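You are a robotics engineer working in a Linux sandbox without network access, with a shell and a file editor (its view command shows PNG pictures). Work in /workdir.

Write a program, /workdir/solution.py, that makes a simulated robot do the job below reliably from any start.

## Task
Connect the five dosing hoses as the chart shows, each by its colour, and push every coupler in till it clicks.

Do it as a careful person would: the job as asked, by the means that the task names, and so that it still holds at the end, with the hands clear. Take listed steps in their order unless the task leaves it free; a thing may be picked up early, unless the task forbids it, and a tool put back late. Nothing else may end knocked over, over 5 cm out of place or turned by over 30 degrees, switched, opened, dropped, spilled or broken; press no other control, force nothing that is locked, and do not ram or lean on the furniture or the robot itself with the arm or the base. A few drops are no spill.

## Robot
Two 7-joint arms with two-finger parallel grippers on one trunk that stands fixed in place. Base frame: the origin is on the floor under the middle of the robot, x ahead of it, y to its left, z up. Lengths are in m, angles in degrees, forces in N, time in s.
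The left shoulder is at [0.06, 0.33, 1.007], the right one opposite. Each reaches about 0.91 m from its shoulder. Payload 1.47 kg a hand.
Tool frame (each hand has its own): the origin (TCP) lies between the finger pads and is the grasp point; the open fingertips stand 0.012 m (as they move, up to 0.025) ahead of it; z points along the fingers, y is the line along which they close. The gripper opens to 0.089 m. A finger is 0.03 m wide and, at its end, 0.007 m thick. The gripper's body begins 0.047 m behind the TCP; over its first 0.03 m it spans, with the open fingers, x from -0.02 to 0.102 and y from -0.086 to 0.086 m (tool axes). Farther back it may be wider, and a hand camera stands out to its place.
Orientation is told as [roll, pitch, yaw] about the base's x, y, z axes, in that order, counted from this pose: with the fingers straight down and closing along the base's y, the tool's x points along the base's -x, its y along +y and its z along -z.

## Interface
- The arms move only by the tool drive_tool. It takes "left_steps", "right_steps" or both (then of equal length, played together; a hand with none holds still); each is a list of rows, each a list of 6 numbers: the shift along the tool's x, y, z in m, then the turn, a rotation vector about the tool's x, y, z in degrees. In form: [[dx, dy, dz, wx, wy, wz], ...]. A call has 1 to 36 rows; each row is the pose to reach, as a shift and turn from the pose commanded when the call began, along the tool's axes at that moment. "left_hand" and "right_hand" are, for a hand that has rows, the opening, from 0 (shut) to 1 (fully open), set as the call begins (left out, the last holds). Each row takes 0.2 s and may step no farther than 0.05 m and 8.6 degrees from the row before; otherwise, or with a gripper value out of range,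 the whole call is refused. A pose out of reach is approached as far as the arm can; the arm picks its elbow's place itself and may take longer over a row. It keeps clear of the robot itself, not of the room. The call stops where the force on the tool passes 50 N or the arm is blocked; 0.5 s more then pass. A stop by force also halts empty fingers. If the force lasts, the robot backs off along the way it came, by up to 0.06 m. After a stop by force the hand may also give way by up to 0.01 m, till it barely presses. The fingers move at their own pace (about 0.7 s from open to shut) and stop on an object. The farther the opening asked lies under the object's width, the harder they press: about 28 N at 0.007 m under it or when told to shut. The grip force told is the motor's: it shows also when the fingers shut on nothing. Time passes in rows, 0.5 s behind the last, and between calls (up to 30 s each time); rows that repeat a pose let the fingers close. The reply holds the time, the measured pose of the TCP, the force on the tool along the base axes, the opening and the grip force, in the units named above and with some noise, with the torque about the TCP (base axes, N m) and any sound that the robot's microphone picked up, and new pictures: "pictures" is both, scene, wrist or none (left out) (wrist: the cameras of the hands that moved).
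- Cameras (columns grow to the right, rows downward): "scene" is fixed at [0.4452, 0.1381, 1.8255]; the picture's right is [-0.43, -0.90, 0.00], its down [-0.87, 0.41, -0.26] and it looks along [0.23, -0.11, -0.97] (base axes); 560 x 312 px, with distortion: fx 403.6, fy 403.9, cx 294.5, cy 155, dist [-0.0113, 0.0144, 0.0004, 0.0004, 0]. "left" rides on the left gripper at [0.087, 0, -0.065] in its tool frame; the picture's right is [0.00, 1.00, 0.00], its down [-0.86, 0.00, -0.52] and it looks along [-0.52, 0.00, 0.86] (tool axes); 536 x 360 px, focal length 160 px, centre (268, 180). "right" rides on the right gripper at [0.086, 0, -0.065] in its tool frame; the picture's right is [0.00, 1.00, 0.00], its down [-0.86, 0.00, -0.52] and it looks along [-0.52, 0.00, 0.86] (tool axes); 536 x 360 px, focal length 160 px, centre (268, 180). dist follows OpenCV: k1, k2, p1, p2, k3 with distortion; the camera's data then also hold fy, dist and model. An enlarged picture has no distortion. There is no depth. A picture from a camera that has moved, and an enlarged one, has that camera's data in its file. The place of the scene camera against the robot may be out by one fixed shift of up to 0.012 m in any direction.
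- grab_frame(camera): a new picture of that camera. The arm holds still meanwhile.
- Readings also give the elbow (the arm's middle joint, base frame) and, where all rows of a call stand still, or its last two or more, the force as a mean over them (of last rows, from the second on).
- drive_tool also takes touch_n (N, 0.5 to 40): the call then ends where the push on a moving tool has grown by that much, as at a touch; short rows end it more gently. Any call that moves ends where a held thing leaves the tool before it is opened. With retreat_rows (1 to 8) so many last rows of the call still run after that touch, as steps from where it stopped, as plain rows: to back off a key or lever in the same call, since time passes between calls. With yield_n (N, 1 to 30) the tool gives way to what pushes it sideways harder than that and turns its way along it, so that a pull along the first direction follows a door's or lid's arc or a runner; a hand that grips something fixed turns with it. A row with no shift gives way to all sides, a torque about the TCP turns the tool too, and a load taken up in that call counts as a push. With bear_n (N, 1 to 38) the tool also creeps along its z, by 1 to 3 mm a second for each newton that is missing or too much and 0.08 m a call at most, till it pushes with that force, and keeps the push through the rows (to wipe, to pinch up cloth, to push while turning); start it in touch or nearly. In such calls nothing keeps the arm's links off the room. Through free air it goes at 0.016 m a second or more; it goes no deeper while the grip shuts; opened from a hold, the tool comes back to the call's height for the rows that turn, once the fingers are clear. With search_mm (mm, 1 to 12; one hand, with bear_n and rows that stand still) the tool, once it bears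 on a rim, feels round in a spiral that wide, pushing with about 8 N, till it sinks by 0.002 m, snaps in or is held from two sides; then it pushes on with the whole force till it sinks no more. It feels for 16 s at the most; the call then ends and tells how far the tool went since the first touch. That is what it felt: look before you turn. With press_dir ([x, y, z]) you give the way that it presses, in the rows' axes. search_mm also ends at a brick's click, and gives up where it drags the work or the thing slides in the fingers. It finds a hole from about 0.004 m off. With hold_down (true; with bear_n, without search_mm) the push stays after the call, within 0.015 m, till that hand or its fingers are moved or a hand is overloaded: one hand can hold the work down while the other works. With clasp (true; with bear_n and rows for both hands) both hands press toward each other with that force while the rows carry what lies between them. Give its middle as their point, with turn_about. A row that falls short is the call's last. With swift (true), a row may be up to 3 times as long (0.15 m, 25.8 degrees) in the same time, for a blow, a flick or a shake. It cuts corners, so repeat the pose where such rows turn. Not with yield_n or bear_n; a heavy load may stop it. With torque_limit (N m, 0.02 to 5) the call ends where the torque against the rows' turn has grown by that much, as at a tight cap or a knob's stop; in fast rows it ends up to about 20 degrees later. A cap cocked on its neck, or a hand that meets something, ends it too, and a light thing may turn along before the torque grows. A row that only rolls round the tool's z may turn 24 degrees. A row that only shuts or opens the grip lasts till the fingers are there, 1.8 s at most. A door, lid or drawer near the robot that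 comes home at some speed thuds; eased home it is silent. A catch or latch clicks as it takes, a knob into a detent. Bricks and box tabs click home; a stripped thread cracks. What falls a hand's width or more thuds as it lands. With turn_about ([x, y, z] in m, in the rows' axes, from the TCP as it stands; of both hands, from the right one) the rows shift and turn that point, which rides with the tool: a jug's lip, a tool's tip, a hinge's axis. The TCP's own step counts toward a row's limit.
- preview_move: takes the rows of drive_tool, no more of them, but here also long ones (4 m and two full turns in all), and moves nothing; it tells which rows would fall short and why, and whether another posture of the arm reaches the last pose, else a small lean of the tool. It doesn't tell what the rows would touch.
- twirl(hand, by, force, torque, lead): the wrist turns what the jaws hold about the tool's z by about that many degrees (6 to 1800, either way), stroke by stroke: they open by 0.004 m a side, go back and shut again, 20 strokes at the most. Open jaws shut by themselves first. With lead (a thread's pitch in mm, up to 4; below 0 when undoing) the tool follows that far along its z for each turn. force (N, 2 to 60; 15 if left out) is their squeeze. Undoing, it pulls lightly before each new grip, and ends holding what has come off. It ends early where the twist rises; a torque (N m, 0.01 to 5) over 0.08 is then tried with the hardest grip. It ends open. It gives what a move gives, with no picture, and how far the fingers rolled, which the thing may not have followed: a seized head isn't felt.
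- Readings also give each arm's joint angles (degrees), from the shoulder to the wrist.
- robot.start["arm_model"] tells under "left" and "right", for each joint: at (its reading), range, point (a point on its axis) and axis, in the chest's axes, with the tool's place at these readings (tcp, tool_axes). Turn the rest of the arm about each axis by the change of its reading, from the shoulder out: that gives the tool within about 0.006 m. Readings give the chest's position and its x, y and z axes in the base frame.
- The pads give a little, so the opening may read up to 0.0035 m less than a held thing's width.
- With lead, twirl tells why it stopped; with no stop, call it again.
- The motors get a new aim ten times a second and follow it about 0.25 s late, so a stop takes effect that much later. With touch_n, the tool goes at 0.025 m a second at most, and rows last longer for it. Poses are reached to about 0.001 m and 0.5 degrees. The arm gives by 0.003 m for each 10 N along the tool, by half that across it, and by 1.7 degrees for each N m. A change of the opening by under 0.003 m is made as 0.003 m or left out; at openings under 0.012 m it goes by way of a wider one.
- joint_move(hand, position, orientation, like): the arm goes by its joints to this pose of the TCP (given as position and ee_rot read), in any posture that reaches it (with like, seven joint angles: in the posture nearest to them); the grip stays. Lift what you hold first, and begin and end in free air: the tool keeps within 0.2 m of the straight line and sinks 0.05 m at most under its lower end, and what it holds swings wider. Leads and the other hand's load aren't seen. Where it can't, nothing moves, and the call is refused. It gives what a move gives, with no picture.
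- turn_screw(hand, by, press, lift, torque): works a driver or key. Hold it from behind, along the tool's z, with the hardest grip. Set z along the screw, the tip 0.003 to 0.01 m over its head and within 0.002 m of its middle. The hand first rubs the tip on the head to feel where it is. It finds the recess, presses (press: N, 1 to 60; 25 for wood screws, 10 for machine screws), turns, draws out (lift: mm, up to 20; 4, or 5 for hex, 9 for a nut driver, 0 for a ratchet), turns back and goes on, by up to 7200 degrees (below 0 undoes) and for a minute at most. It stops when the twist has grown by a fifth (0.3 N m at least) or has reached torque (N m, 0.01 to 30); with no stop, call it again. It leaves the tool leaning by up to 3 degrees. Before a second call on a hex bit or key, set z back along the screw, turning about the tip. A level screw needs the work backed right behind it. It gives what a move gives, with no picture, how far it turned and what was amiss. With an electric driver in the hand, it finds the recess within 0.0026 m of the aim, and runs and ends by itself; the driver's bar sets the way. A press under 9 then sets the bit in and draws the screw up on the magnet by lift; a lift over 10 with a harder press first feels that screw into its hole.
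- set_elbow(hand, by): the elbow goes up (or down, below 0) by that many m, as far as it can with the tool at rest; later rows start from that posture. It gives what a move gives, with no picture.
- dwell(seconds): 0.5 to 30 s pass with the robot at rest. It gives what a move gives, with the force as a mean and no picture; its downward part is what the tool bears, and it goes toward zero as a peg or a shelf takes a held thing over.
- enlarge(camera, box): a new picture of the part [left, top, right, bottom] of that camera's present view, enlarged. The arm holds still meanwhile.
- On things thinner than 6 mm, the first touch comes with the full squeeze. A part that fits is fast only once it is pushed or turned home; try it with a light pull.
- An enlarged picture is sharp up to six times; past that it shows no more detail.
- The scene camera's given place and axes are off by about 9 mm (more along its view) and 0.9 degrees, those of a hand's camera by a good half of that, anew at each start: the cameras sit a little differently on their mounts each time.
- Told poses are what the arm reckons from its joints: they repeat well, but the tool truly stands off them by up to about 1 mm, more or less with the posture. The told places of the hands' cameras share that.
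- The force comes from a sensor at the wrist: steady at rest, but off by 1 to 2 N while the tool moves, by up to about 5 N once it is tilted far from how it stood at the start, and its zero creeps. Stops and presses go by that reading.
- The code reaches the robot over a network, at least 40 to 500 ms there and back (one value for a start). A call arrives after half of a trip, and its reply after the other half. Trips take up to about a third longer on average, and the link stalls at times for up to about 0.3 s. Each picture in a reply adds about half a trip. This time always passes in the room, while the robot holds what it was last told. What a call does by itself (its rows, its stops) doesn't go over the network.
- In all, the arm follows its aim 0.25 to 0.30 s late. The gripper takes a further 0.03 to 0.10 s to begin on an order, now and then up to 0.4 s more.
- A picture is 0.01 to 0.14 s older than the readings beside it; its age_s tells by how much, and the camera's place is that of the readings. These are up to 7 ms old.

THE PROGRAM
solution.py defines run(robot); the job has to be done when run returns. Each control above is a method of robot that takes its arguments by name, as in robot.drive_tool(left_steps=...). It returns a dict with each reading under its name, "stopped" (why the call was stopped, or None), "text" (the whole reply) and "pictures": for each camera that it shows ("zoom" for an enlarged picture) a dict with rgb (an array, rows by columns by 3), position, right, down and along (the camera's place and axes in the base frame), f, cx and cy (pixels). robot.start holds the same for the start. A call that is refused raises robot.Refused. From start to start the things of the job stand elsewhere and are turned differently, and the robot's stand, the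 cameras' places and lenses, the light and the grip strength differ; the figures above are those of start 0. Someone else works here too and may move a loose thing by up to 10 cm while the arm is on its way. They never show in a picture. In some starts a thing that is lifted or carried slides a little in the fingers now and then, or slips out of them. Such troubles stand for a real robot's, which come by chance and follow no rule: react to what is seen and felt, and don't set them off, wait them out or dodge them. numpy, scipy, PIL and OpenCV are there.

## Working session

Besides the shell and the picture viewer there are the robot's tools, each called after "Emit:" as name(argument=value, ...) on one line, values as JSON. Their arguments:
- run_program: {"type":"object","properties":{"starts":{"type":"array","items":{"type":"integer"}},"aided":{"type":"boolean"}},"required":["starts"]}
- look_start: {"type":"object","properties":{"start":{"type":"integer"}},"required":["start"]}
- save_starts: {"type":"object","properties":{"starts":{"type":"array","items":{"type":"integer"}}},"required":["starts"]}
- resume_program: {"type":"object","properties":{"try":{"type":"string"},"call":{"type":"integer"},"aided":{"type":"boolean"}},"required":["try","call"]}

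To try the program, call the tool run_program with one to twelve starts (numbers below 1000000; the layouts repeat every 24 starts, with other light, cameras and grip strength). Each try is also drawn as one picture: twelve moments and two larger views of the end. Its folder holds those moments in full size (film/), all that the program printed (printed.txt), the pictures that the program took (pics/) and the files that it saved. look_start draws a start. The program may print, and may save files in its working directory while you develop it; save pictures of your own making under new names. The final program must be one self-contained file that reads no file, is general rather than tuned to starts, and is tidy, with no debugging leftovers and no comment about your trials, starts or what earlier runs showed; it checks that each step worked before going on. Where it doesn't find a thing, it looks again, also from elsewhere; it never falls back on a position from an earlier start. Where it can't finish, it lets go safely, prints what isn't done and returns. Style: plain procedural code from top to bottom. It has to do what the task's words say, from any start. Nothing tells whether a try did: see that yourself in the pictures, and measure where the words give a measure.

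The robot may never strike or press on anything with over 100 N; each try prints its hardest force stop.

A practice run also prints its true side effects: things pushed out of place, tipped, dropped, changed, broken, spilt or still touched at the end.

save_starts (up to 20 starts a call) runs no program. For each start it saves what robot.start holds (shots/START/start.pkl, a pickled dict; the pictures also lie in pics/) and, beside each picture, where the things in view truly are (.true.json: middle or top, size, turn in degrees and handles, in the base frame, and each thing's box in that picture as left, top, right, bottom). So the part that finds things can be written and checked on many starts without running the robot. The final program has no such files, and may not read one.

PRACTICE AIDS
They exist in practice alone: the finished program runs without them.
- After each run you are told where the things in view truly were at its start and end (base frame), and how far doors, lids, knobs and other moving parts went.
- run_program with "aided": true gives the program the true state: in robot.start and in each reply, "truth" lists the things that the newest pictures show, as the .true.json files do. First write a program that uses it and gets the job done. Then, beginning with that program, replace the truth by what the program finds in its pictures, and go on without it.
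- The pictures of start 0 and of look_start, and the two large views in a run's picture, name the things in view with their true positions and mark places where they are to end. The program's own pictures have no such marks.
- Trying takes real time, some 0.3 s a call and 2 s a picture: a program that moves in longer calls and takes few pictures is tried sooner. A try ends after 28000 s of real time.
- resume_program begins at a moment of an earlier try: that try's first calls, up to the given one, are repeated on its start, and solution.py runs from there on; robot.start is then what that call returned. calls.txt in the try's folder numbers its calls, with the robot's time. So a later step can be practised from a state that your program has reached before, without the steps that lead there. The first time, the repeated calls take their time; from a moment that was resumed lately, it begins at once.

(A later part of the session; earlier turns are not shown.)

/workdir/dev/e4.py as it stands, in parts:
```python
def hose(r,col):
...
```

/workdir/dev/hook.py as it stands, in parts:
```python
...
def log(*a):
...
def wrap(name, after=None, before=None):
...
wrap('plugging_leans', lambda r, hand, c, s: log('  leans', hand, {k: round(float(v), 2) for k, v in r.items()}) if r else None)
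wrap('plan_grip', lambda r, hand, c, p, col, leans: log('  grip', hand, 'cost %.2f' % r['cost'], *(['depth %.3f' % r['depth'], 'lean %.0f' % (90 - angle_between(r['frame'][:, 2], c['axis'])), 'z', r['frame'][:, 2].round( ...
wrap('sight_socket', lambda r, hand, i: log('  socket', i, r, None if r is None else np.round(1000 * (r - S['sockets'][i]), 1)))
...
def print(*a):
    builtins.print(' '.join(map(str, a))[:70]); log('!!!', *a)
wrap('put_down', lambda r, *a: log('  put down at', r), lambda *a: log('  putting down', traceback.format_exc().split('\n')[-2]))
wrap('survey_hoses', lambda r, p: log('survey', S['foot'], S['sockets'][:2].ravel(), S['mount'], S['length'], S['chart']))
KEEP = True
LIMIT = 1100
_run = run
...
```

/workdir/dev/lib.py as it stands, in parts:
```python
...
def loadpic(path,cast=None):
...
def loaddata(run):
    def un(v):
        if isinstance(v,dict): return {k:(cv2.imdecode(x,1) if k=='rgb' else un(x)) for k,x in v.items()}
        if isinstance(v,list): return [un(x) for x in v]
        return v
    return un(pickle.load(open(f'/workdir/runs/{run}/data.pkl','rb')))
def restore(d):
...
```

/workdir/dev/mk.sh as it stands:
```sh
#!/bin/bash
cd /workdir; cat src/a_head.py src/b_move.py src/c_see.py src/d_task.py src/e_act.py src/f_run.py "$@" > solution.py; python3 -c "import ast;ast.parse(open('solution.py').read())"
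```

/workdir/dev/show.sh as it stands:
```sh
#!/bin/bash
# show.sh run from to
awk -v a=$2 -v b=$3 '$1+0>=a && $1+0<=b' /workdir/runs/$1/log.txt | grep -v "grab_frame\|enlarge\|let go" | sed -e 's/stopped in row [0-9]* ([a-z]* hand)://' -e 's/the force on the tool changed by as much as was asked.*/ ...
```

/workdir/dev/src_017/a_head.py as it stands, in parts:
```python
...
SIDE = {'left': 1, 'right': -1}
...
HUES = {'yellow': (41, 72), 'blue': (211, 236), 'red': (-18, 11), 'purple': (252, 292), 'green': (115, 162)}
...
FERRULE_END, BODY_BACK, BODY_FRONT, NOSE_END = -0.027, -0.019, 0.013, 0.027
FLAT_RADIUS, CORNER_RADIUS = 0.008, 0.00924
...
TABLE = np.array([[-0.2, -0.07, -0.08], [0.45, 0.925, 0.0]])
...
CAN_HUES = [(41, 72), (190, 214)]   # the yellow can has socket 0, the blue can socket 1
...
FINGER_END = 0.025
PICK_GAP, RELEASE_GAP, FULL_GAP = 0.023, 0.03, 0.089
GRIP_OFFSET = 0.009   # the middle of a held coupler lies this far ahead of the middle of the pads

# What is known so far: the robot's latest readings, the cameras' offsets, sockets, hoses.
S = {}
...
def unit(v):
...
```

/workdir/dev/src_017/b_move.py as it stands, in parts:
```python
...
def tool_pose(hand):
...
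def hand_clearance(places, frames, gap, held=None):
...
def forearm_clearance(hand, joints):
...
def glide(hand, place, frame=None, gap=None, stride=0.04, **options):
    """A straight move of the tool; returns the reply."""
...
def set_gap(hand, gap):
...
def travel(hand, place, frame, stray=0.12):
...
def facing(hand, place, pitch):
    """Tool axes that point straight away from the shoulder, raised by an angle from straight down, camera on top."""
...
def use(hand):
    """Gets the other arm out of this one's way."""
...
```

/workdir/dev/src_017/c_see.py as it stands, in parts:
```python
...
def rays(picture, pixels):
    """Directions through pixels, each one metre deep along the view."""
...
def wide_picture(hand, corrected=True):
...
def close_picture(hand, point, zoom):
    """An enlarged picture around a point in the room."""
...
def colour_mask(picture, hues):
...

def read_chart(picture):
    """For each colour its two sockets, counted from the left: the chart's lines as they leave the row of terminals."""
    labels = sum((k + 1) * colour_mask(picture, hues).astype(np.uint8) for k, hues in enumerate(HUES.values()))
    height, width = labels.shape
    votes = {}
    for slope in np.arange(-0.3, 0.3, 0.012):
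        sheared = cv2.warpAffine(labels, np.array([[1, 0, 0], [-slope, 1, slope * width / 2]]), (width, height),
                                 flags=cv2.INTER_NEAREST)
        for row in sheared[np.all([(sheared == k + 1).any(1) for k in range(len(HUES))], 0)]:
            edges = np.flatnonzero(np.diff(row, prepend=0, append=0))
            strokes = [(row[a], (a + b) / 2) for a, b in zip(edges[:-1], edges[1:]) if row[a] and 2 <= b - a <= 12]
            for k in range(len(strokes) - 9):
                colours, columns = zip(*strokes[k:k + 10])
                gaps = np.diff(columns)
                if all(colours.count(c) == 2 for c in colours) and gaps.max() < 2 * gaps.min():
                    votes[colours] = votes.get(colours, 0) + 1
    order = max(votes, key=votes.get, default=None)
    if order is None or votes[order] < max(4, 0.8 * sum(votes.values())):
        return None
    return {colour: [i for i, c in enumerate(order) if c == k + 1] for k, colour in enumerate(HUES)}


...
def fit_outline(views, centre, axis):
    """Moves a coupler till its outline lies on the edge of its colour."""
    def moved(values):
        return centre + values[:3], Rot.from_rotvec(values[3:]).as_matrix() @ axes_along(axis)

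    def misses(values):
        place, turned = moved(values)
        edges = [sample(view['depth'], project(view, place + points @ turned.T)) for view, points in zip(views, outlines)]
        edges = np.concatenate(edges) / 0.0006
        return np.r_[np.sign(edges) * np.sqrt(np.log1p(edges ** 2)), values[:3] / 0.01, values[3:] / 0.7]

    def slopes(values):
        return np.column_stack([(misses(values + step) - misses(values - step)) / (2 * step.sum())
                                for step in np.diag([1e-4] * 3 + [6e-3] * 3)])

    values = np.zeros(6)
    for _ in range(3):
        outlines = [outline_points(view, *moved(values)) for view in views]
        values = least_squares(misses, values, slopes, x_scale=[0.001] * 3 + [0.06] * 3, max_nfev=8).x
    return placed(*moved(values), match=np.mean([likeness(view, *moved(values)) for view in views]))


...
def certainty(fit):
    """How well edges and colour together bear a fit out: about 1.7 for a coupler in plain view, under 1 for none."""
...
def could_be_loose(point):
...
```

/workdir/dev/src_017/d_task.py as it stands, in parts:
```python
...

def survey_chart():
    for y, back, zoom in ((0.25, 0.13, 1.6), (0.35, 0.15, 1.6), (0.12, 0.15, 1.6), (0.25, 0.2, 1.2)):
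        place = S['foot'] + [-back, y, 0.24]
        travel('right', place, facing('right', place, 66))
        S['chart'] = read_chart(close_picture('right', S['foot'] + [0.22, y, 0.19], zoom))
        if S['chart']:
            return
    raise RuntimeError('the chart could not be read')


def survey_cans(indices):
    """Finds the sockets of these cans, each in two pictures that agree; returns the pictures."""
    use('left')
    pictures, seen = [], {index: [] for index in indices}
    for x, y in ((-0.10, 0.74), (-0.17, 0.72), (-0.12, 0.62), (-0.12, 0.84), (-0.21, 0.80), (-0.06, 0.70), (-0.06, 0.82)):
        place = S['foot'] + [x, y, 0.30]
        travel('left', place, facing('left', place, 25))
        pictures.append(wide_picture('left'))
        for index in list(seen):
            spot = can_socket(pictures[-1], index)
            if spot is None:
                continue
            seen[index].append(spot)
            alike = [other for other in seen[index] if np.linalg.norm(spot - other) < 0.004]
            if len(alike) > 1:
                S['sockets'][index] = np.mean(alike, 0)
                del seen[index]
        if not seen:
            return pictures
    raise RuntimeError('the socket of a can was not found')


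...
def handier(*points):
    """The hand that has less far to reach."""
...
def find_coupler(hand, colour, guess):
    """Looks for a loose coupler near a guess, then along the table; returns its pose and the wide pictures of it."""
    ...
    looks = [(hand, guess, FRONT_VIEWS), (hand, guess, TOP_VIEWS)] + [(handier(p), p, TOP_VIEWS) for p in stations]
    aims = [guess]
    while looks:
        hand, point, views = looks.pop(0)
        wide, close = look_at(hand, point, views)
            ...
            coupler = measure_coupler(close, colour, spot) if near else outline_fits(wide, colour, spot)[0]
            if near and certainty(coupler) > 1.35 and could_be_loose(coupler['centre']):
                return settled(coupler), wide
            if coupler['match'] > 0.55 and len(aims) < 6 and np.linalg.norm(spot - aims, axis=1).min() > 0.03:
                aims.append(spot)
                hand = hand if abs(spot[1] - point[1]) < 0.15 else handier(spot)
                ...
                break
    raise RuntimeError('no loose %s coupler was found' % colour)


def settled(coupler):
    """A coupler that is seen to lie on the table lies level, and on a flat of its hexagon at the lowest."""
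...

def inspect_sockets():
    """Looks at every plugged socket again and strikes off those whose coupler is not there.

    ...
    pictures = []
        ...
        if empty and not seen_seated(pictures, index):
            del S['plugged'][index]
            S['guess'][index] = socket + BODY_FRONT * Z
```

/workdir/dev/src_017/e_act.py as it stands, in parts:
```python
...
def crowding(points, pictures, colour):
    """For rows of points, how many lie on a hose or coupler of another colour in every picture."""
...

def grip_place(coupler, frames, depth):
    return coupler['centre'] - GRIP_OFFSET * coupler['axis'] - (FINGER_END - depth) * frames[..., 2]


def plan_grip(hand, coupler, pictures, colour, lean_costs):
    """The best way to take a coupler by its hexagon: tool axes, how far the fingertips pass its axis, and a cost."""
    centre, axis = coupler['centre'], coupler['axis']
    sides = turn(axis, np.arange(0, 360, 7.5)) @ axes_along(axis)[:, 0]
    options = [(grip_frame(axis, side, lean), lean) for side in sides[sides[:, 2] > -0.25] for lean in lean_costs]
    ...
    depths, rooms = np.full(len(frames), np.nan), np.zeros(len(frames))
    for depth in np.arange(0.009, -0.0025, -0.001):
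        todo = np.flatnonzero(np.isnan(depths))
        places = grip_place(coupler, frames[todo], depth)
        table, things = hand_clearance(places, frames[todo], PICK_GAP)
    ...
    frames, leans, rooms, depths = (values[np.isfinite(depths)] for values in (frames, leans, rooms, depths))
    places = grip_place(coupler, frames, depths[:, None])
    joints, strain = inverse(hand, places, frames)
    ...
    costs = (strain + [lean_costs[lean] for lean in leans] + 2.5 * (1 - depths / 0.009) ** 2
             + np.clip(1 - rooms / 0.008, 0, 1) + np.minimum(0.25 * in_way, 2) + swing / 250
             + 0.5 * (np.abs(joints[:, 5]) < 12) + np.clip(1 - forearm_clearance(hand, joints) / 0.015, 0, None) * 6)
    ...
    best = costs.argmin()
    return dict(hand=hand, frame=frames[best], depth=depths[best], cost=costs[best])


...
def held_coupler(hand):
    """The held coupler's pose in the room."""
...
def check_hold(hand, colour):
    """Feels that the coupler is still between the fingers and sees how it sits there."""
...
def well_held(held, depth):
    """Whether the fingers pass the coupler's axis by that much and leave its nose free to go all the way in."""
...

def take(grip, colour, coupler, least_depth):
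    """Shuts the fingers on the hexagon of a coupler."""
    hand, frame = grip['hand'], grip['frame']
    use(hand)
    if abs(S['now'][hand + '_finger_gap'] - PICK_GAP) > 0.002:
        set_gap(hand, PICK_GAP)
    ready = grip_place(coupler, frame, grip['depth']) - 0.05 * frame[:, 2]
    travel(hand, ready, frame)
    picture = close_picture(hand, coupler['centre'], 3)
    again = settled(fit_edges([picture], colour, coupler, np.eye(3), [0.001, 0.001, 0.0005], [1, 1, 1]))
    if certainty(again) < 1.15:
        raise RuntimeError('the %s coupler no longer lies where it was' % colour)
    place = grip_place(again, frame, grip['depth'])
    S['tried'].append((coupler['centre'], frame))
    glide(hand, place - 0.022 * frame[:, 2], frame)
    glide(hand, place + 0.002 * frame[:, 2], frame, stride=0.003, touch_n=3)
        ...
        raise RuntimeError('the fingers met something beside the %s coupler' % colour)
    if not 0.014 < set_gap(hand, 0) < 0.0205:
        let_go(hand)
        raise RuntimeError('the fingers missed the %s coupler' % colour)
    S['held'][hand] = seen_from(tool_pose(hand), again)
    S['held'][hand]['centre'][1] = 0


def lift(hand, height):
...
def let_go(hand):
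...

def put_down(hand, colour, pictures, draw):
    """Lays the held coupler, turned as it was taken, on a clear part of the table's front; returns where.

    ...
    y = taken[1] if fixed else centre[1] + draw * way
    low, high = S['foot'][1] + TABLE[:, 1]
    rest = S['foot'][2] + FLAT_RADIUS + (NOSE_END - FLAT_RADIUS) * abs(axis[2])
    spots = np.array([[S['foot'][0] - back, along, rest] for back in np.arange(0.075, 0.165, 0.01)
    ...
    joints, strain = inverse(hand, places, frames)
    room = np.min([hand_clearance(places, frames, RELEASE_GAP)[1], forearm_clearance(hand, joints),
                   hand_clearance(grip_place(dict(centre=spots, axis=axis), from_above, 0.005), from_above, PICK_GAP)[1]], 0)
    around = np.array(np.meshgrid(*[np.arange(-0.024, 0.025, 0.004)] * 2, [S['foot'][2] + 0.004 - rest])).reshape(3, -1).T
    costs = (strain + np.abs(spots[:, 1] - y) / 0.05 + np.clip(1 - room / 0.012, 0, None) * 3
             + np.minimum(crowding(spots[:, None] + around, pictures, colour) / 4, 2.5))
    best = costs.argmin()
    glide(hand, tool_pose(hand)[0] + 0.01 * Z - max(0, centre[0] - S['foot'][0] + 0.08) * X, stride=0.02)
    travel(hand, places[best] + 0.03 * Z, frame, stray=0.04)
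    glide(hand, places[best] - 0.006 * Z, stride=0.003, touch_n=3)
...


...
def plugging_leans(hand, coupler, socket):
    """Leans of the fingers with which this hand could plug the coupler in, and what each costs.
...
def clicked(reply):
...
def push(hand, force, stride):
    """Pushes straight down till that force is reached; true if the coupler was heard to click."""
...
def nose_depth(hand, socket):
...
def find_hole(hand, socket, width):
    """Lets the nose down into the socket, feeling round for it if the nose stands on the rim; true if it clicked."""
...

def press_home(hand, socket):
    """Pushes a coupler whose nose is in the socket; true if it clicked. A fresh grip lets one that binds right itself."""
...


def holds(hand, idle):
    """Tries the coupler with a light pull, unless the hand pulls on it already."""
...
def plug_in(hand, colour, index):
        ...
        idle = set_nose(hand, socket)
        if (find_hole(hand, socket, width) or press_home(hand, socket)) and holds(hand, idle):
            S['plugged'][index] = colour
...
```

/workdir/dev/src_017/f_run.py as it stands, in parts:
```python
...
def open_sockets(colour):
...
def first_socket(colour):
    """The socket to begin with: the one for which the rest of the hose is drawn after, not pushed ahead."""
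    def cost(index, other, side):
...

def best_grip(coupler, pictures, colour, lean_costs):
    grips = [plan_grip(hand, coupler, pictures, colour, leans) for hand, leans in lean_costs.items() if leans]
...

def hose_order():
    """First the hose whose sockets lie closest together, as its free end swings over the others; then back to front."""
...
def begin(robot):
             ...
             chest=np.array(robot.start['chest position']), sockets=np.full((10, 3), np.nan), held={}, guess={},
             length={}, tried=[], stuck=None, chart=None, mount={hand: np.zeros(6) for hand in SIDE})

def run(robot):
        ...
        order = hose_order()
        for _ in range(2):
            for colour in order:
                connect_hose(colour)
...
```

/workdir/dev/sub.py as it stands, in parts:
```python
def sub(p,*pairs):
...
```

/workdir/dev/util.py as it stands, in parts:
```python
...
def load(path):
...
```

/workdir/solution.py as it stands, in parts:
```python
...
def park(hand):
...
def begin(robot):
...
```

```bash
cd /workdir && cat > dev/e6.py <<'E'
exec(open('dev/sub.py').read())
sub('src/c_see.py',
("""def read_chart(picture):""",
'''def chart_headings(picture):
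    """For the largest blue patches ahead, one of which heads the chart: the pixel under it and its width."""
    blue = colour_mask(picture, HUES['blue'])[:len(picture['rgb']) // 2].astype(np.uint8)
    patches = cv2.connectedComponentsWithStats(cv2.morphologyEx(blue, cv2.MORPH_CLOSE, np.ones((3, 3))))[2][1:]
    return [((left + width / 2, top + width / 2), width)
            for left, top, width, _, _ in sorted(patches, key=lambda stats: -stats[4])[:2] if width > 40]


def read_chart(picture):'''),
("np.arange(-0.3, 0.3, 0.012)", "np.arange(-0.4, 0.4, 0.012)"))
sub('src/d_task.py',
(("def survey_chart():", "def survey_cans"),
'''def survey_chart():
    for y, back in ((0.32, 0.13), (0.42, 0.15), (0.2, 0.15), (0.32, 0.2)):
        place = S['foot'] + [-back, y, 0.24]
        travel('right', place, facing('right', place, 72))
        picture = wide_picture('right')
        for pixel, width in chart_headings(picture):
            zoom = max(1, 0.8 * picture['rgb'].shape[1] / width)
            S['chart'] = read_chart(close_picture('right', picture['position'] + rays(picture, pixel), zoom))
            if S['chart']:
                return
    raise RuntimeError('the chart could not be read')


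'''),
("    aims = [guess]\n", "    aims, finds = [guess], []\n"),
("    while looks:\n", "    while looks and not any(sure > 1.35 for sure, _, _ in finds):\n"),
("""            if near and certainty(coupler) > 1.35 and could_be_loose(coupler['centre']):
                return settled(coupler), wide
""", """            if near and certainty(coupler) > 1.2 and could_be_loose(coupler['centre']):
                finds.append((certainty(coupler), settled(coupler), wide))
                if certainty(coupler) > 1.35:
                    break
"""),
("""    raise RuntimeError('no loose %s coupler was found' % colour)
""", """    if not finds:
        raise RuntimeError('no loose %s coupler was found' % colour)
    return max(finds, key=lambda find: find[0])[1:]
"""))
sub('src/a_head.py',
("GRIP_OFFSET = 0.009   # the middle of a held coupler lies this far ahead of the middle of the pads\n",
 "GRIP_OFFSET = 0.009   # the middle of a held coupler lies this far ahead of the middle of the pads\n"
 "HOSE_OFFSETS = 0.045, 0.06, 0.075   # and this far where it is taken by its hose\n"))
sub('src/e_act.py',
(("def grip_place(", "    centre, axis = coupler['centre'], coupler['axis']\n    sides"),
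'''def grip_place(coupler, frames, depth, offset):
    return coupler['centre'] - offset * coupler['axis'] - (FINGER_END - depth) * frames[..., 2]


def plan_grip(hand, coupler, pictures, colour, lean_costs, offset):
    """The best way to grip that far behind a coupler's middle: tool axes, how far the fingertips pass its axis, a cost."""
'''),
("np.arange(0.009, -0.0025, -0.001):", "np.arange(0.009, -0.0025 if offset == GRIP_OFFSET else 0.0065, -0.001):"),
("grip_place(coupler, frames[todo], depth)", "grip_place(coupler, frames[todo], depth, offset)"),
("grip_place(coupler, frames, depths[:, None])", "grip_place(coupler, frames, depths[:, None], offset)"),
("np.minimum(0.25 * in_way, 2)", "np.sqrt(0.5 * in_way)"),
("depth=depths[best], cost=costs[best])", "depth=depths[best], offset=offset, cost=costs[best])"),
(("def take(grip", "    picture = close_picture(hand, coupler['centre'], 3)"),
'''def take(grip, colour, coupler, least_depth):
    """Shuts the fingers on the hexagon of a coupler, or on the hose behind it."""
    hand, frame = grip['hand'], grip['frame']
    S['tried'].append((coupler['centre'], frame))
    use(hand)
    if abs(S['now'][hand + '_finger_gap'] - PICK_GAP) > 0.002:
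        set_gap(hand, PICK_GAP)
    ready = grip_place(coupler, frame, grip['depth'], grip['offset']) - 0.05 * frame[:, 2]
    travel(hand, ready, frame)
'''),
("""    place = grip_place(again, frame, grip['depth'])
    S['tried'].append((coupler['centre'], frame))
""", """    place = grip_place(again, frame, grip['depth'], grip['offset'])
"""),
("if not 0.014 < set_gap(hand, 0) < 0.0205:", "if not (0.014 if grip['offset'] == GRIP_OFFSET else 0.0015) < set_gap(hand, 0) < 0.0205:"),
(("def put_down(", "    low, high = S['foot'][1] + TABLE[:, 1]\n    rest"),
'''def put_down(hand, colour, index, pictures, draw):
    """Lays the held coupler, turned as it was taken, on a clear part of the table's front.

    A loose hose is drawn after its coupler rather than pushed, and one that is plugged in is left slack."""
    (taken, frame), held, centre = S['tried'][-1], S['held'][hand], held_coupler(hand)['centre']
    axis, other = frame @ held['axis'], sum(S['chart'][colour]) - index
    if other in S['plugged']:
        way, y = np.sign(S['sockets'][other, 1] - taken[1]), taken[1]
    else:
        way = np.sign(taken[1] - S['guess'][other][1])
        y = centre[1] + draw * way
'''),
("""    room = np.min([hand_clearance(places, frames, RELEASE_GAP)[1], forearm_clearance(hand, joints),
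                   hand_clearance(grip_place(dict(centre=spots, axis=axis), from_above, 0.005), from_above, PICK_GAP)[1]], 0)
""", """    next_places = grip_place(dict(centre=spots, axis=axis), from_above, 0.005, GRIP_OFFSET)
    room = np.min([hand_clearance(places, frames, RELEASE_GAP)[1], forearm_clearance(hand, joints),
                   hand_clearance(next_places, from_above, PICK_GAP)[1]], 0)
"""),
("np.minimum(crowding(spots[:, None] + around, pictures, colour) / 4, 2.5))", "np.sqrt(crowding(spots[:, None] + around, pictures, colour) / 3))"),
("""    glide(hand, tool_pose(hand)[0] + 0.01 * Z - max(0, centre[0] - S['foot'][0] + 0.08) * X, stride=0.02)
""", """    glide(hand, tool_pose(hand)[0] + 0.7 * draw * Z - max(0, centre[0] - S['foot'][0] + 0.08) * X, stride=0.02)
"""),
("""    let_go(hand)
    return spots[best]
""", """    let_go(hand)
    S['guess'][index] = spots[best]
"""),
(("def press_home(", "def holds("),
'''def press_home(hand, socket, heard):
    """Pushes a coupler whose nose is in the socket till it has clicked and is seated; true if it clicked.

    One that binds rights itself when the fingers open, and a grip higher up makes good what they have slid."""
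    if not heard and nose_depth(hand, socket) < 0.003:
        return False
    if push(hand, 25, 0.0015) or heard:
        return True
    for _ in range(2):
        if nose_depth(hand, socket) > 0.007:
            set_gap(hand, 0.022)
            glide(hand, tool_pose(hand)[0] + max(0.003, nose_depth(hand, socket) - 0.011) * Z)
            set_gap(hand, 0)
            heard |= push(hand, 25 if heard else 32, 0.0015)
    return heard


'''),
("if (find_hole(hand, socket, width) or press_home(hand, socket)) and holds(hand, idle):", "if press_home(hand, socket, find_hole(hand, socket, width)) and holds(hand, idle):"))
sub('src/f_run.py',
(("def best_grip(", "def hose_order("),
'''def best_grip(coupler, pictures, colour, lean_costs, offsets=(GRIP_OFFSET,)):
    grips = [plan_grip(hand, coupler, pictures, colour, leans, offset)
             for hand, leans in lean_costs.items() if leans for offset in offsets]
    return min(grips, key=lambda grip: grip['cost'] + 30 * grip.get('offset', 0), default=dict(cost=np.inf))


def choose_grip(colour, index, coupler, pictures, drawing):
    """A grip, and whether it serves to plug the coupler in. Each try at the same place is made in another way."""
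    tries_here = sum(np.linalg.norm(place - coupler['centre']) < 0.006 for place in S['found']) % 3
    S['found'].append(coupler['centre'])
    if tries_here == 0 and not drawing:
        grip = best_grip(coupler, pictures, colour, {hand: plugging_leans(hand, coupler, S['sockets'][index]) for hand in SIDE})
        if grip['cost'] < 6 and grip['depth'] > 0.0025:
            return grip, True
    any_lean = dict.fromkeys(SIDE, {lean: abs(lean) / 30 for lean in range(-30, 41, 10)})
    for offsets in [(GRIP_OFFSET,), HOSE_OFFSETS][tries_here == 2:]:
        grip = best_grip(coupler, pictures, colour, any_lean, offsets)
        if grip['cost'] < 9:
            return grip, False
    raise RuntimeError('the fingers have no room at the %s coupler' % colour)


def bring_end(colour, index, coupler, pictures, grip, direct, drawing):
    """Takes a coupler and plugs it in; where it cannot be taken well, lays it where it can."""
    hand = grip['hand']
    take(grip, colour, coupler, 0.001 if direct else -0.004)
    try:
        lift(hand, 0.03)
        if grip['offset'] == GRIP_OFFSET:
            check_hold(hand, colour)
        if direct and well_held(S['held'][hand], 0.0005):
            plug_in(hand, colour, index)
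        else:
            put_down(hand, colour, index, pictures, 0.15 if drawing else 0.02)
    except RuntimeError:
        if hand in S['held']:
            S['guess'][index] = np.r_[held_coupler(hand)['centre'][:2], S['foot'][2] + FLAT_RADIUS]
            if set_gap(hand, 0) > 0.0015:
                put_down(hand, colour, index, pictures, 0.08)
        raise
    finally:
        if hand in S['held']:
            let_go(hand)


def next_end(colour):
    """The socket whose coupler is to be taken, and whether that is to draw the other one out of a tight place.

    For that a coupler is pulled out again, though not from a can, which might tip."""
    stuck, free = S['stuck'], open_sockets(colour)
    other = sum(S['chart'][colour]) - stuck if stuck in free else None
    if other in S['plugged'] and other >= len(CAN_HUES):
        strike_off(other)
    if other is not None and other not in S['plugged']:
        return other, True
    return (free[0] if len(free) == 1 else first_socket(colour)), False


def connect_end(colour):
    """One try at the next end of a hose."""
    pair, (index, drawing) = S['chart'][colour], next_end(colour)
    if index < len(CAN_HUES):
        survey_cans([index])
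    S['stuck'] = index
    coupler, pictures = find_coupler(handier(S['guess'][index], S['sockets'][index]), colour, S['guess'][index])
    if len(open_sockets(colour)) == 2 and np.linalg.norm(coupler['centre'] - S['guess'][index]) > 0.12 and abs(coupler['axis'][1]) > 0.5:
        S['stuck'] = index = pair[int(coupler['axis'][1] < 0)]
    socket, other = S['sockets'][index], sum(pair) - index
    S['guess'][index] = coupler['centre']
    grip, direct = choose_grip(colour, index, coupler, pictures, drawing)
    S['stuck'] = None
    bring_end(colour, index, coupler, pictures, grip, direct, drawing)
    if index in S['plugged']:
        way = unit((S['guess'][other] - socket) * [1, 1, 0])
        S['guess'][other] = np.r_[(socket + 0.8 * S['length'][colour] * way)[:2], S['foot'][2] + 0.02]
    elif drawing:
        S['guess'][other] = S['guess'][other] + S['guess'][index] - coupler['centre']


def connect_hose(colour):
    for _ in range(9):
        if not open_sockets(colour):
            return
        try:
            connect_end(colour)
        except RuntimeError as trouble:
            print('%s hose: %s' % (colour, trouble))


'''),
("tried=[], stuck=None", "tried=[], found=[], stuck=None"),
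("for _ in range(2):\n            for colour", "for _ in range(3):\n            for colour"))
sub('src/d_task.py',
("def inspect_sockets():", '''def strike_off(index):
    """Counts a plugged coupler as loose again."""
    del S['plugged'][index]
    S['guess'][index] = S['sockets'][index] + BODY_FRONT * Z


def inspect_sockets():'''),
("""            del S['plugged'][index]
            S['guess'][index] = socket + BODY_FRONT * Z""", "            strike_off(index)"))
sub('dev/hook.py',
("lambda r, hand, c, p, col, leans: log('  grip', hand,", "lambda r, hand, c, p, col, leans, off: log('  grip', hand, off,"),
("wrap('put_down', lambda r, *a: log('  put down at', r)", "wrap('put_down', lambda r, *a: log('  put down at', S['guess'][a[2]])"),
("LIMIT = 1100", "LIMIT = 1500"))
E
python3 dev/e6.py && dev/mk.sh && cat > dev/t46.py <<'E'
exec(open('dev/lib.py').read())
# heading detection on the fourth survey picture of every run
for d in sorted(glob.glob('runs/016_*')+glob.glob('runs/017_*')):
    f=[x for x in sorted(glob.glob(d+'/pics/*_right.png')) if '000_' not in x][3][:-4]
    p=loadpic(f); print(d,chart_headings(p))
E
python3 dev/t46.py
```

```text
runs/016_start0 [((np.float64(371.0), np.float64(129.0)), np.int32(206))]
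runs/016_start11 [((np.float64(296.5), np.float64(110.5)), np.int32(169))]
runs/016_start12 [((np.float64(221.5), np.float64(96.5)), np.int32(137))]
runs/016_start21 [((np.float64(335.5), np.float64(114.5)), np.int32(179))]
runs/016_start5 [((np.float64(351.5), np.float64(126.5)), np.int32(217))]
runs/016_start8 [((np.float64(381.5), np.float64(134.5)), np.int32(213))]
runs/017_start1 [((np.float64(311.0), np.float64(118.0)), np.int32(184))]
runs/017_start13 [((np.float64(306.0), np.float64(113.0)), np.int32(168))]
runs/017_start15 [((np.float64(366.5), np.float64(131.5)), np.int32(203))]
runs/017_start16 [((np.float64(274.5), np.float64(99.5)), np.int32(155))]
runs/017_start17 [((np.float64(271.0), np.float64(93.0)), np.int32(140))]
runs/017_start19 [((np.float64(299.5), np.float64(109.5)), np.int32(169))]
runs/017_start20 [((np.float64(303.0), np.float64(107.0)), np.int32(172))]
runs/017_start22 [((np.float64(331.0), np.float64(130.0)), np.int32(202))]
runs/017_start23 [((np.float64(340.0), np.float64(127.0)), np.int32(194))]
runs/017_start3 [((np.float64(305.0), np.float64(96.0)), np.int32(150))]
runs/017_start4 [((np.float64(285.5), np.float64(91.5)), np.int32(137))]
runs/017_start8 [((np.float64(383.0), np.float64(134.0)), np.int32(216))]
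```

```bash
cd /workdir && cat > dev/res.py <<'E'
# usage: res.py run clock 'python body' -> solution.py that restores the state of that run and runs the body
import sys,pickle,subprocess,re
run,clock,body=sys.argv[1],float(sys.argv[2]),sys.argv[3]
D=pickle.load(open(f'/workdir/runs/{run}/data.pkl','rb'))
st=[d for d in D if d['clock']>=clock][0]['state']
n=int(re.search(r'start(\d+)',run).group(1))
L=open(f'/workdir/runs/{run}/log.txt').read()
length=eval(re.search(r"survey .*?\} (\{'yellow.*?\})",L).group(1).replace('np.float64',''))
guess={}
CH={'yellow': [0, 2], 'blue': [1, 4], 'red': [3, 6], 'purple': [5, 7], 'green': [8, 9]}
for m in list(re.finditer(r'^ *(\S+) === END (\w+) \[.*?\] (\[\[.*\]\])',L,re.M))[::-1]:
    if float(m.group(1))>=clock-0.2 or CH[m.group(2)][0] not in guess: guess.update(zip(CH[m.group(2)],eval(m.group(3))))
code=f'''

def _run(robot):
    robot.start.setdefault('arm_model', pickle.load(open('/workdir/shots/{n%24}/start.pkl', 'rb'))['arm_model'])
    begin(robot)
    S.update(foot=np.array({st['foot'].tolist()}), sockets=np.array({st['sockets'].tolist()}), plugged={st['plugged']}, chart={CH}, length={length},
             mount={{h: np.array(v) for h, v in { {h:v.tolist() for h,v in st['mount'].items()} }.items()}}, guess={{k: np.array(v) for k, v in {guess}.items()}})
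    S['arm_model'] = pickle.load(open('/workdir/shots/{n%24}/start.pkl', 'rb'))['arm_model']
    S['chest'] = np.array(pickle.load(open('/workdir/shots/{n%24}/start.pkl', 'rb'))['chest position'])
    for h in SIDE: wide_picture(h)
'''+''.join('    '+l+'\n' for l in body.split('\n'))+'''    for h in SIDE: park(h)
    print(S['plugged'])
'''
open('/workdir/dev/res_body.py','w').write(code)
subprocess.run(['/workdir/dev/mk.sh','dev/hook.py','dev/res_body.py'])
E
python3 dev/res.py 017_start17 489.9 "connect_hose('purple')"; grep -n " 489.9\| 488.5" runs/017_start17/calls.txt; python3 -c "
import pickle;print(pickle.load(open('/workdir/shots/17/start.pkl','rb')).keys())"
```

```text
297:297 488.5 s drive_tool
298:298 489.9 s drive_tool
dict_keys(['stopped', 'text', 'clock', 'left_position', 'left_ee_rot', 'left_ft_force', 'left_moment', 'left_finger_gap', 'left_grasp_force', 'left_joint angles', 'left_elbow', 'right_position', 'right_ee_rot', 'right_ft_force', 'right_moment', 'right_finger_gap', 'right_grasp_force', 'right_joint angles', 'right_elbow', 'chest position', 'chest axes', 'pictures', 'arm_model'])
```

Emit:
resume_program(try="017_start17", call=298, aided=true)

```text
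start 17: the program ran to its end; ended at 587 s after 64 calls; force stops 0; side effects: dose red hose a on the floor; dose red hose b on the floor; picture: runs/019_start17/film.png
truly, at the start (base frame, m): blue dosing hose middle [0.62, 0.054, 0.744]; blue coupler middle [0.649, 0.314, 0.753], turned 3.0 degrees; blue coupler middle [0.617, -0.208, 0.748], turned 178.0 degrees; green dosing hose middle [0.645, -0.221, 0.744]; green coupler middle [0.643, -0.073, 0.748], turned -25.0 degrees; green coupler middle [0.646, -0.369, 0.748], turned -12.0 degrees; red dosing hose middle [0.56, -0.166, 0.744]; red coupler middle [0.562, 0.047, 0.748], turned 3.0 degrees; red coupler middle [0.559, -0.379, 0.748], turned -1.0 degrees; yellow dosing hose middle [0.657, 0.276, 0.744]; yellow coupler middle [0.66, 0.509, 0.748], turned 13.0 degrees; yellow coupler middle [0.659, 0.043, 0.748], turned 59.0 degrees; purple dosing hose middle [0.587, 0.324, 0.744]; purple coupler middle [0.612, 0.495, 0.748], turned -1.0 degrees; purple coupler middle [0.578, 0.152, 0.748], turned 31.0 degrees; rinse aid jerrycan middle [0.744, 0.316, 0.823], turned -94.0 degrees
truly, at the end (base frame, m): blue dosing hose middle [0.574, 0.266, 0.799]; blue coupler middle [0.701, 0.319, 0.915], turned 6.0 degrees; blue coupler middle [0.515, 0.245, 0.556], turned 57.0 degrees; green dosing hose middle [0.732, -0.316, 0.891]; green coupler middle [0.729, -0.278, 0.798], turned 35.0 degrees; green coupler middle [0.73, -0.366, 0.823], turned -178.0 degrees; red dosing hose middle [0.421, -0.295, 0.005]; red coupler middle [0.377, -0.086, 0.009], turned 100.0 degrees; yellow dosing hose middle [0.761, 0.3, 0.964]; yellow coupler middle [0.726, 0.176, 0.823], turned -178.0 degrees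; purple dosing hose middle [0.731, -0.14, 0.895]; purple coupler middle [0.726, -0.056, 0.823], turned 162.0 degrees; purple coupler middle [0.73, -0.225, 0.799], turned 146.0 degrees; cutlery polisher stop button middle [0.564, 0.67, 0.77], slid to -0.0 (shut 0.0, open 0.004); cutlery polisher start button middle [0.564, 0.75, 0.77], slid to -0.0 (shut 0.0, open 0.004)
truly, parts that move: cutlery polisher stop button slides from 0 (shut) to 4 (open) mm: -0 at the start, -0 to -0 on the way, -0 at the end; cutlery polisher start button slides from 0 (shut) to 4 (open) mm: -0 at the start, -0 to -0 on the way, -0 at the end
{9: 'green', 8: 'green', 2: 'yellow', 0: 'yellow', 1: 'blue', 4: 'blue
```

```bash
cd /workdir && dev/show.sh 019_start17 0 2000 | grep -v leans | head -75
```

```text
 486.6 === END purple [0, 1, 2, 4, 7, 8, 9] [[0.693, 0.006, 0.76], [0.578, 0.151, 0.749]]
 486.6 #3 joint l [0.5318, 0.1603, 0.9406] [ 37 -1 -3 136 -77 47 82] dq 0 F [0.1, -0.6, -0.2] gap 0.0301 
 489.2 #4 joint l [0.3798, 0.5196, 1.0605] [-30 -33 -1 136 0 62 0] dq 0 F [0.5, 0.2, 0.2] gap 0.0295 
 491.6 #5 joint r [0.5226, -0.0626, 0.8592] [ 29 10 0 136 0 8 0] dq 0 F [-0.2, 0.7, -0.2] gap 0.0304 
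 493.7 #8 joint r [0.5832, 0.075, 0.92] [37 25 1 99 -1 34 0] dq 1 F [0.0, 0.3, -0.2] gap 0.0304 
 496.2 spots purple 0 []
 496.2 #11 joint r [0.5625, -0.0635, 0.9198] [ 30 9 -2 122 1 27 -1] dq 2 F [-0.4, 1.0, -0.1] gap 0.0304 
 498.6 #14 joint r [0.6592, 0.046, 0.9796] [32 33 0 76 0 51 0] dq 0 F [-0.1, 1.0, -0.5] gap 0.0304 
 501.3 spots purple 1 [[0.706, 0.03, 0.828]]
 501.3 #17 joint r [0.5359, -0.0404, 0.9278] [ 31 5 0 128 0 21 0] dq 0 F [-0.2, 0.3, -0.1] gap 0.0304 
 503.7 #20 joint r [0.596, 0.0992, 0.9876] [38 27 1 86 -1 46 1] dq 0 F [-0.1, 0.9, 0.0] gap 0.0304 
 505.5 spots purple 1 [[0.705, 0.028, 0.829]]
 505.5 measure purple [0.7061 0.031 0.8238] [-0.11 0.9 -0.41] edges 30 match 0.84 err [ 0.1 -1. -0.2] tilt 66/65
 505.5 grip left 0.009 cost inf
 505.5 grip right 0.009 cost inf
 505.5 grip left 0.009 cost inf
 505.5 grip right 0.009 cost inf
 505.5 grip left 0.045 cost 2.11 depth 0.008 lean 10 z [ 0.96 0.23 -0.19]
 505.5 grip left 0.06 cost 0.91 depth 0.009 lean 0 z [ 0.99 0.07 -0.12]
 505.5 grip left 0.075 cost 0.36 depth 0.009 lean 0 z [ 0.43 -0.33 -0.84]
 505.5 grip right 0.045 cost 1.24 depth 0.009 lean 10 z [ 0.96 0.28 -0.07]
 505.5 grip right 0.06 cost 0.64 depth 0.009 lean 0 z [ 0.99 0.07 -0.12]
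 505.5 grip right 0.075 cost 0.47 depth 0.009 lean -0 z [ 0.31 -0.36 -0.88]
 505.5 #23 drive r {'right_hand': 0.26} [0.5959, 0.0993, 0.9881] [38 26 1 86 -1 46 1] F [0.0, 0.5, 0.1] gap 0.0232 
 515.6 #24 joint r [0.6218, 0.0353, 0.9227] [ 33 24 4 119 21 -13 24] dq 2 F [-0.6, 0.4, 0.0] gap 0.0232 
 517.7 #25 joint r [0.6475, -0.0288, 0.8567] [ 1 80 57 100 12 -89 9] dq 52 F [-1.2, 0.9, 1.0] gap 0.0232 
 519.9 refit moved [ 0.3 0.8 -0. ] turned 0.4 edges 39 match 0.74 err [ 0.4 -0.2 -0.2] tilt 65/65
 519.9 #27 drive r [0.6756, -0.025, 0.8528] [ 3 81 56 93 12 -84 9] F [-1.2, 0.8, 1.2] gap 0.0232 
 521.4 #28 drive r {'touch_n': 3} [0.6999, -0.0231, 0.8511] [ 4 82 56 87 12 -80 9] F [-1.1, 0.7, 1.1] gap 0.0232 
 523.5 #29 drive r {'right_hand': 0.0} [0.6998, -0.0229, 0.851] [ 4 82 56 87 12 -80 9] F [-0.8, 0.6, 1.2] gap 0.0049 
 524.9 #30 drive r {'touch_n': 20} [0.6997, -0.0229, 0.8819] [ 3 78 57 90 15 -80 7] F [-1.0, 0.6, 0.8] gap 0.0049 
 527.1 putting down NoneType: None
 527.1 #31 drive r [0.6428, -0.0232, 0.8951] [ 1 76 60 103 16 -89 8] F [-1.0, 0.4, 0.8] gap 0.0049 
 528.7 #32 joint r [0.6256, -0.0245, 0.8538] [ 17 63 32 107 28 -84 32] dq 0 F [-1.0, 0.6, 0.8] gap 0.0049 
 530.1 #33 joint r [0.6084, -0.0244, 0.813] [ 40 64 7 107 40 -79 55] dq 0 F [-0.7, 0.5, 0.9] gap 0.0049 
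 531.5 #34 drive r {'touch_n': 3} [0.608, -0.0245, 0.7897] [ 40 68 6 104 39 -80 56] F [-1.1, 0.1, 2.4] gap 0.0049 TOUCH
 534.1 #35 drive r {'right_hand': 0.34} [0.6105, -0.0228, 0.7959] [ 40 67 6 104 39 -79 55] F [2.0, 2.8, 10.5] gap 0.0284 
 535.5 #36 drive r [0.5677, -0.0272, 0.7991] [ 41 64 9 112 41 -85 57] F [-0.7, 0.4, 1.0] gap 0.0301 
 536.9 put down at [0.6143 0.031 0.7562]
 536.9 === END purple [0, 1, 2, 4, 7, 8, 9] [[0.614, 0.031, 0.756], [0.578, 0.151, 0.749]]
 536.9 #37 joint r [0.4449, -0.0388, 0.8565] [ 34 2 4 147 0 5 0] dq 3 F [-0.1, 0.8, 0.0] gap 0.0301 ['heard: thud, thud']
 540.3 #40 joint r [0.5045, 0.1003, 0.9164] [ 42 18 2 111 -2 30 1] dq 2 F [-0.4, 0.9, -0.4] gap 0.0301 
 542.9 spots purple 1 [[0.639, 0.005, 0.763]]
 542.9 measure purple [0.6392 0.0072 0.7591] [-0.25 0.75 -0.61] edges 35 match 0.88 err [ 0.2 -0.8 0.1] tilt 53/52
 542.9 grip left 0.009 cost 0.55 depth 0.009 lean 16 z [ 0.23 -0.3 -0.93]
 542.9 grip right 0.009 cost 0.51 depth 0.009 lean 16 z [ 0.23 -0.3 -0.93]
 542.9 #43 drive r {'right_hand': 0.26} [0.5046, 0.1004, 0.9165] [ 42 18 2 110 -2 30 1] F [-0.1, 0.8, -0.1] gap 0.0229 
 547.2 #44 joint r [0.6261, 0.0199, 0.8253] [ 43 48 -7 73 -19 61 116] dq 1 F [0.0, 0.7, -0.2] gap 0.0229 
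 550.3 refit moved [-0.5 0.1 -0.1] turned 0.8 edges 37 match 0.81 err [-0.4 -0.7 -0.1] tilt 52/52
 550.3 #46 drive r [0.6324, 0.0123, 0.8] [ 43 50 -8 73 -20 59 116] F [-0.4, 0.3, -0.1] gap 0.0229 
 552.5 #47 drive r {'touch_n': 3} [0.6381, 0.0048, 0.7774] [ 42 52 -8 73 -20 56 116] F [-0.3, 0.6, 0.1] gap 0.0229 
 554.9 #48 drive r {'right_hand': 0.0} [0.6379, 0.0047, 0.7777] [ 42 52 -8 74 -20 56 116] F [-0.2, 0.7, 0.1] gap 0.0173 
 556.1 #49 drive r {'touch_n': 20} [0.6375, 0.0048, 0.8078] [ 42 49 -8 73 -19 59 115] F [-0.1, 0.3, -0.1] gap 0.0173 
 558.3 held [-0.0099 0.0003 0.0175] lean 16.6 moved [-1. 0.3 0.7] short 0.0059 edges 25 match 0.68 err [-1.1 0. -1.1] tilt 52/53
 558.3 #51 joint r [0.6256, -0.0568, 0.8491] [ 32 25 -5 120 7 3 58] dq 1 F [-1.2, 1.5, -0.5] gap 0.0173 
 561.9 #52 joint r [0.6262, -0.1184, 0.8661] [ 36 35 -2 130 36 -52 0] dq 0 F [-0.9, 1.3, 0.2] gap 0.0173 
 564.2 #53 joint r [0.6614, -0.1201, 0.8646] [ 23 43 0 126 8 -62 -2] dq 0 F [-1.0, 0.8, 0.7] gap 0.0173 
 565.6 socket 5 [ 0.7258 -0.0572 0.8106] [ 0.5 -0.5 0.1]
 565.6 held [-0.0101 0.001 0.0174] lean 16.5 moved [-0.2 0.6 -0.2] short 0.0061 edges 24 match 0.58 err [-0.1 -0.5 0.9] tilt 0/1
 565.6 #56 drive r [0.7094, -0.0599, 0.8612] [ 28 50 0 109 16 -54 -6] F [-1.0, 0.7, 0.3] gap 0.0173 
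 568.7 #57 drive r {'touch_n': 2.5} [0.7129, -0.0594, 0.8495] [ 28 53 0 108 15 -54 -6] F [-2.3, 0.7, 1.2] gap 0.0173 TOUCH
 571.5 nose [ 0.7 0.3 -2.7] tilt 0.1
 571.5 #58 drive r {'touch_n': 7} [0.7128, -0.0595, 0.8468] [ 28 53 0 107 15 -55 -6] F [-1.4, 1.2, 1.1] gap 0.0173 TOUCH
 573.3 push 7 False [ 0.7 0.3 -5.4] [-0.03, 0.03, -0.17]
 573.3 hole [ 0.7 0.3 -5.4]
 573.3 #59 drive r {'touch_n': 25} [0.7132, -0.0593, 0.8368] [ 28 56 0 105 15 -58 -5] F [-2.2, 0.9, 3.1] gap 0.0164 TOUCH
 578.2 push 25 True [ 2.4 1. -14.9] [-0.03, 0.03, -0.2]
 578.2 #60 drive r {'touch_n': 4.0} [0.7133, -0.0593, 0.8369] [ 28 56 0 105 15 -58 -5] F [-1.4, 0.9, -0.4] gap 0.0164 TOUCH
 579.8 holds 0.3 True
 579.8 #61 drive r {'right_hand': 0.34} [0.7145, -0.0591, 0.8371] [ 28 56 0 105 15 -57 -5] F [-1.0, 0.5, 0.4] gap 0.0301 
 581.0 #62 drive r [0.6765, -0.0687, 0.8517] [ 28 50 1 116 15 -62 -4] F [-0.6, 0.9, 0.7] gap 0.0301 
 582.4 #63 joint r [0.5282, -0.2945, 0.9561] [ 4 -16 1 155 8 0 -2] dq 0 F [-0.5, 0.9, 0.3] gap 0.0301 
 584.7 #64 joint r [0.3797, -0.52, 1.061] [-30 -33 -1 136 0 62 0] dq 1 F [-0.1, 0.9, -0.1] gap 0.0301 
 586.7 !!! {9: 'green', 8: 'green', 2: 'yellow', 0: 'yellow', 1: 'blue', 4: 'blue', 7: 'purple', 5: 'purple'}
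```

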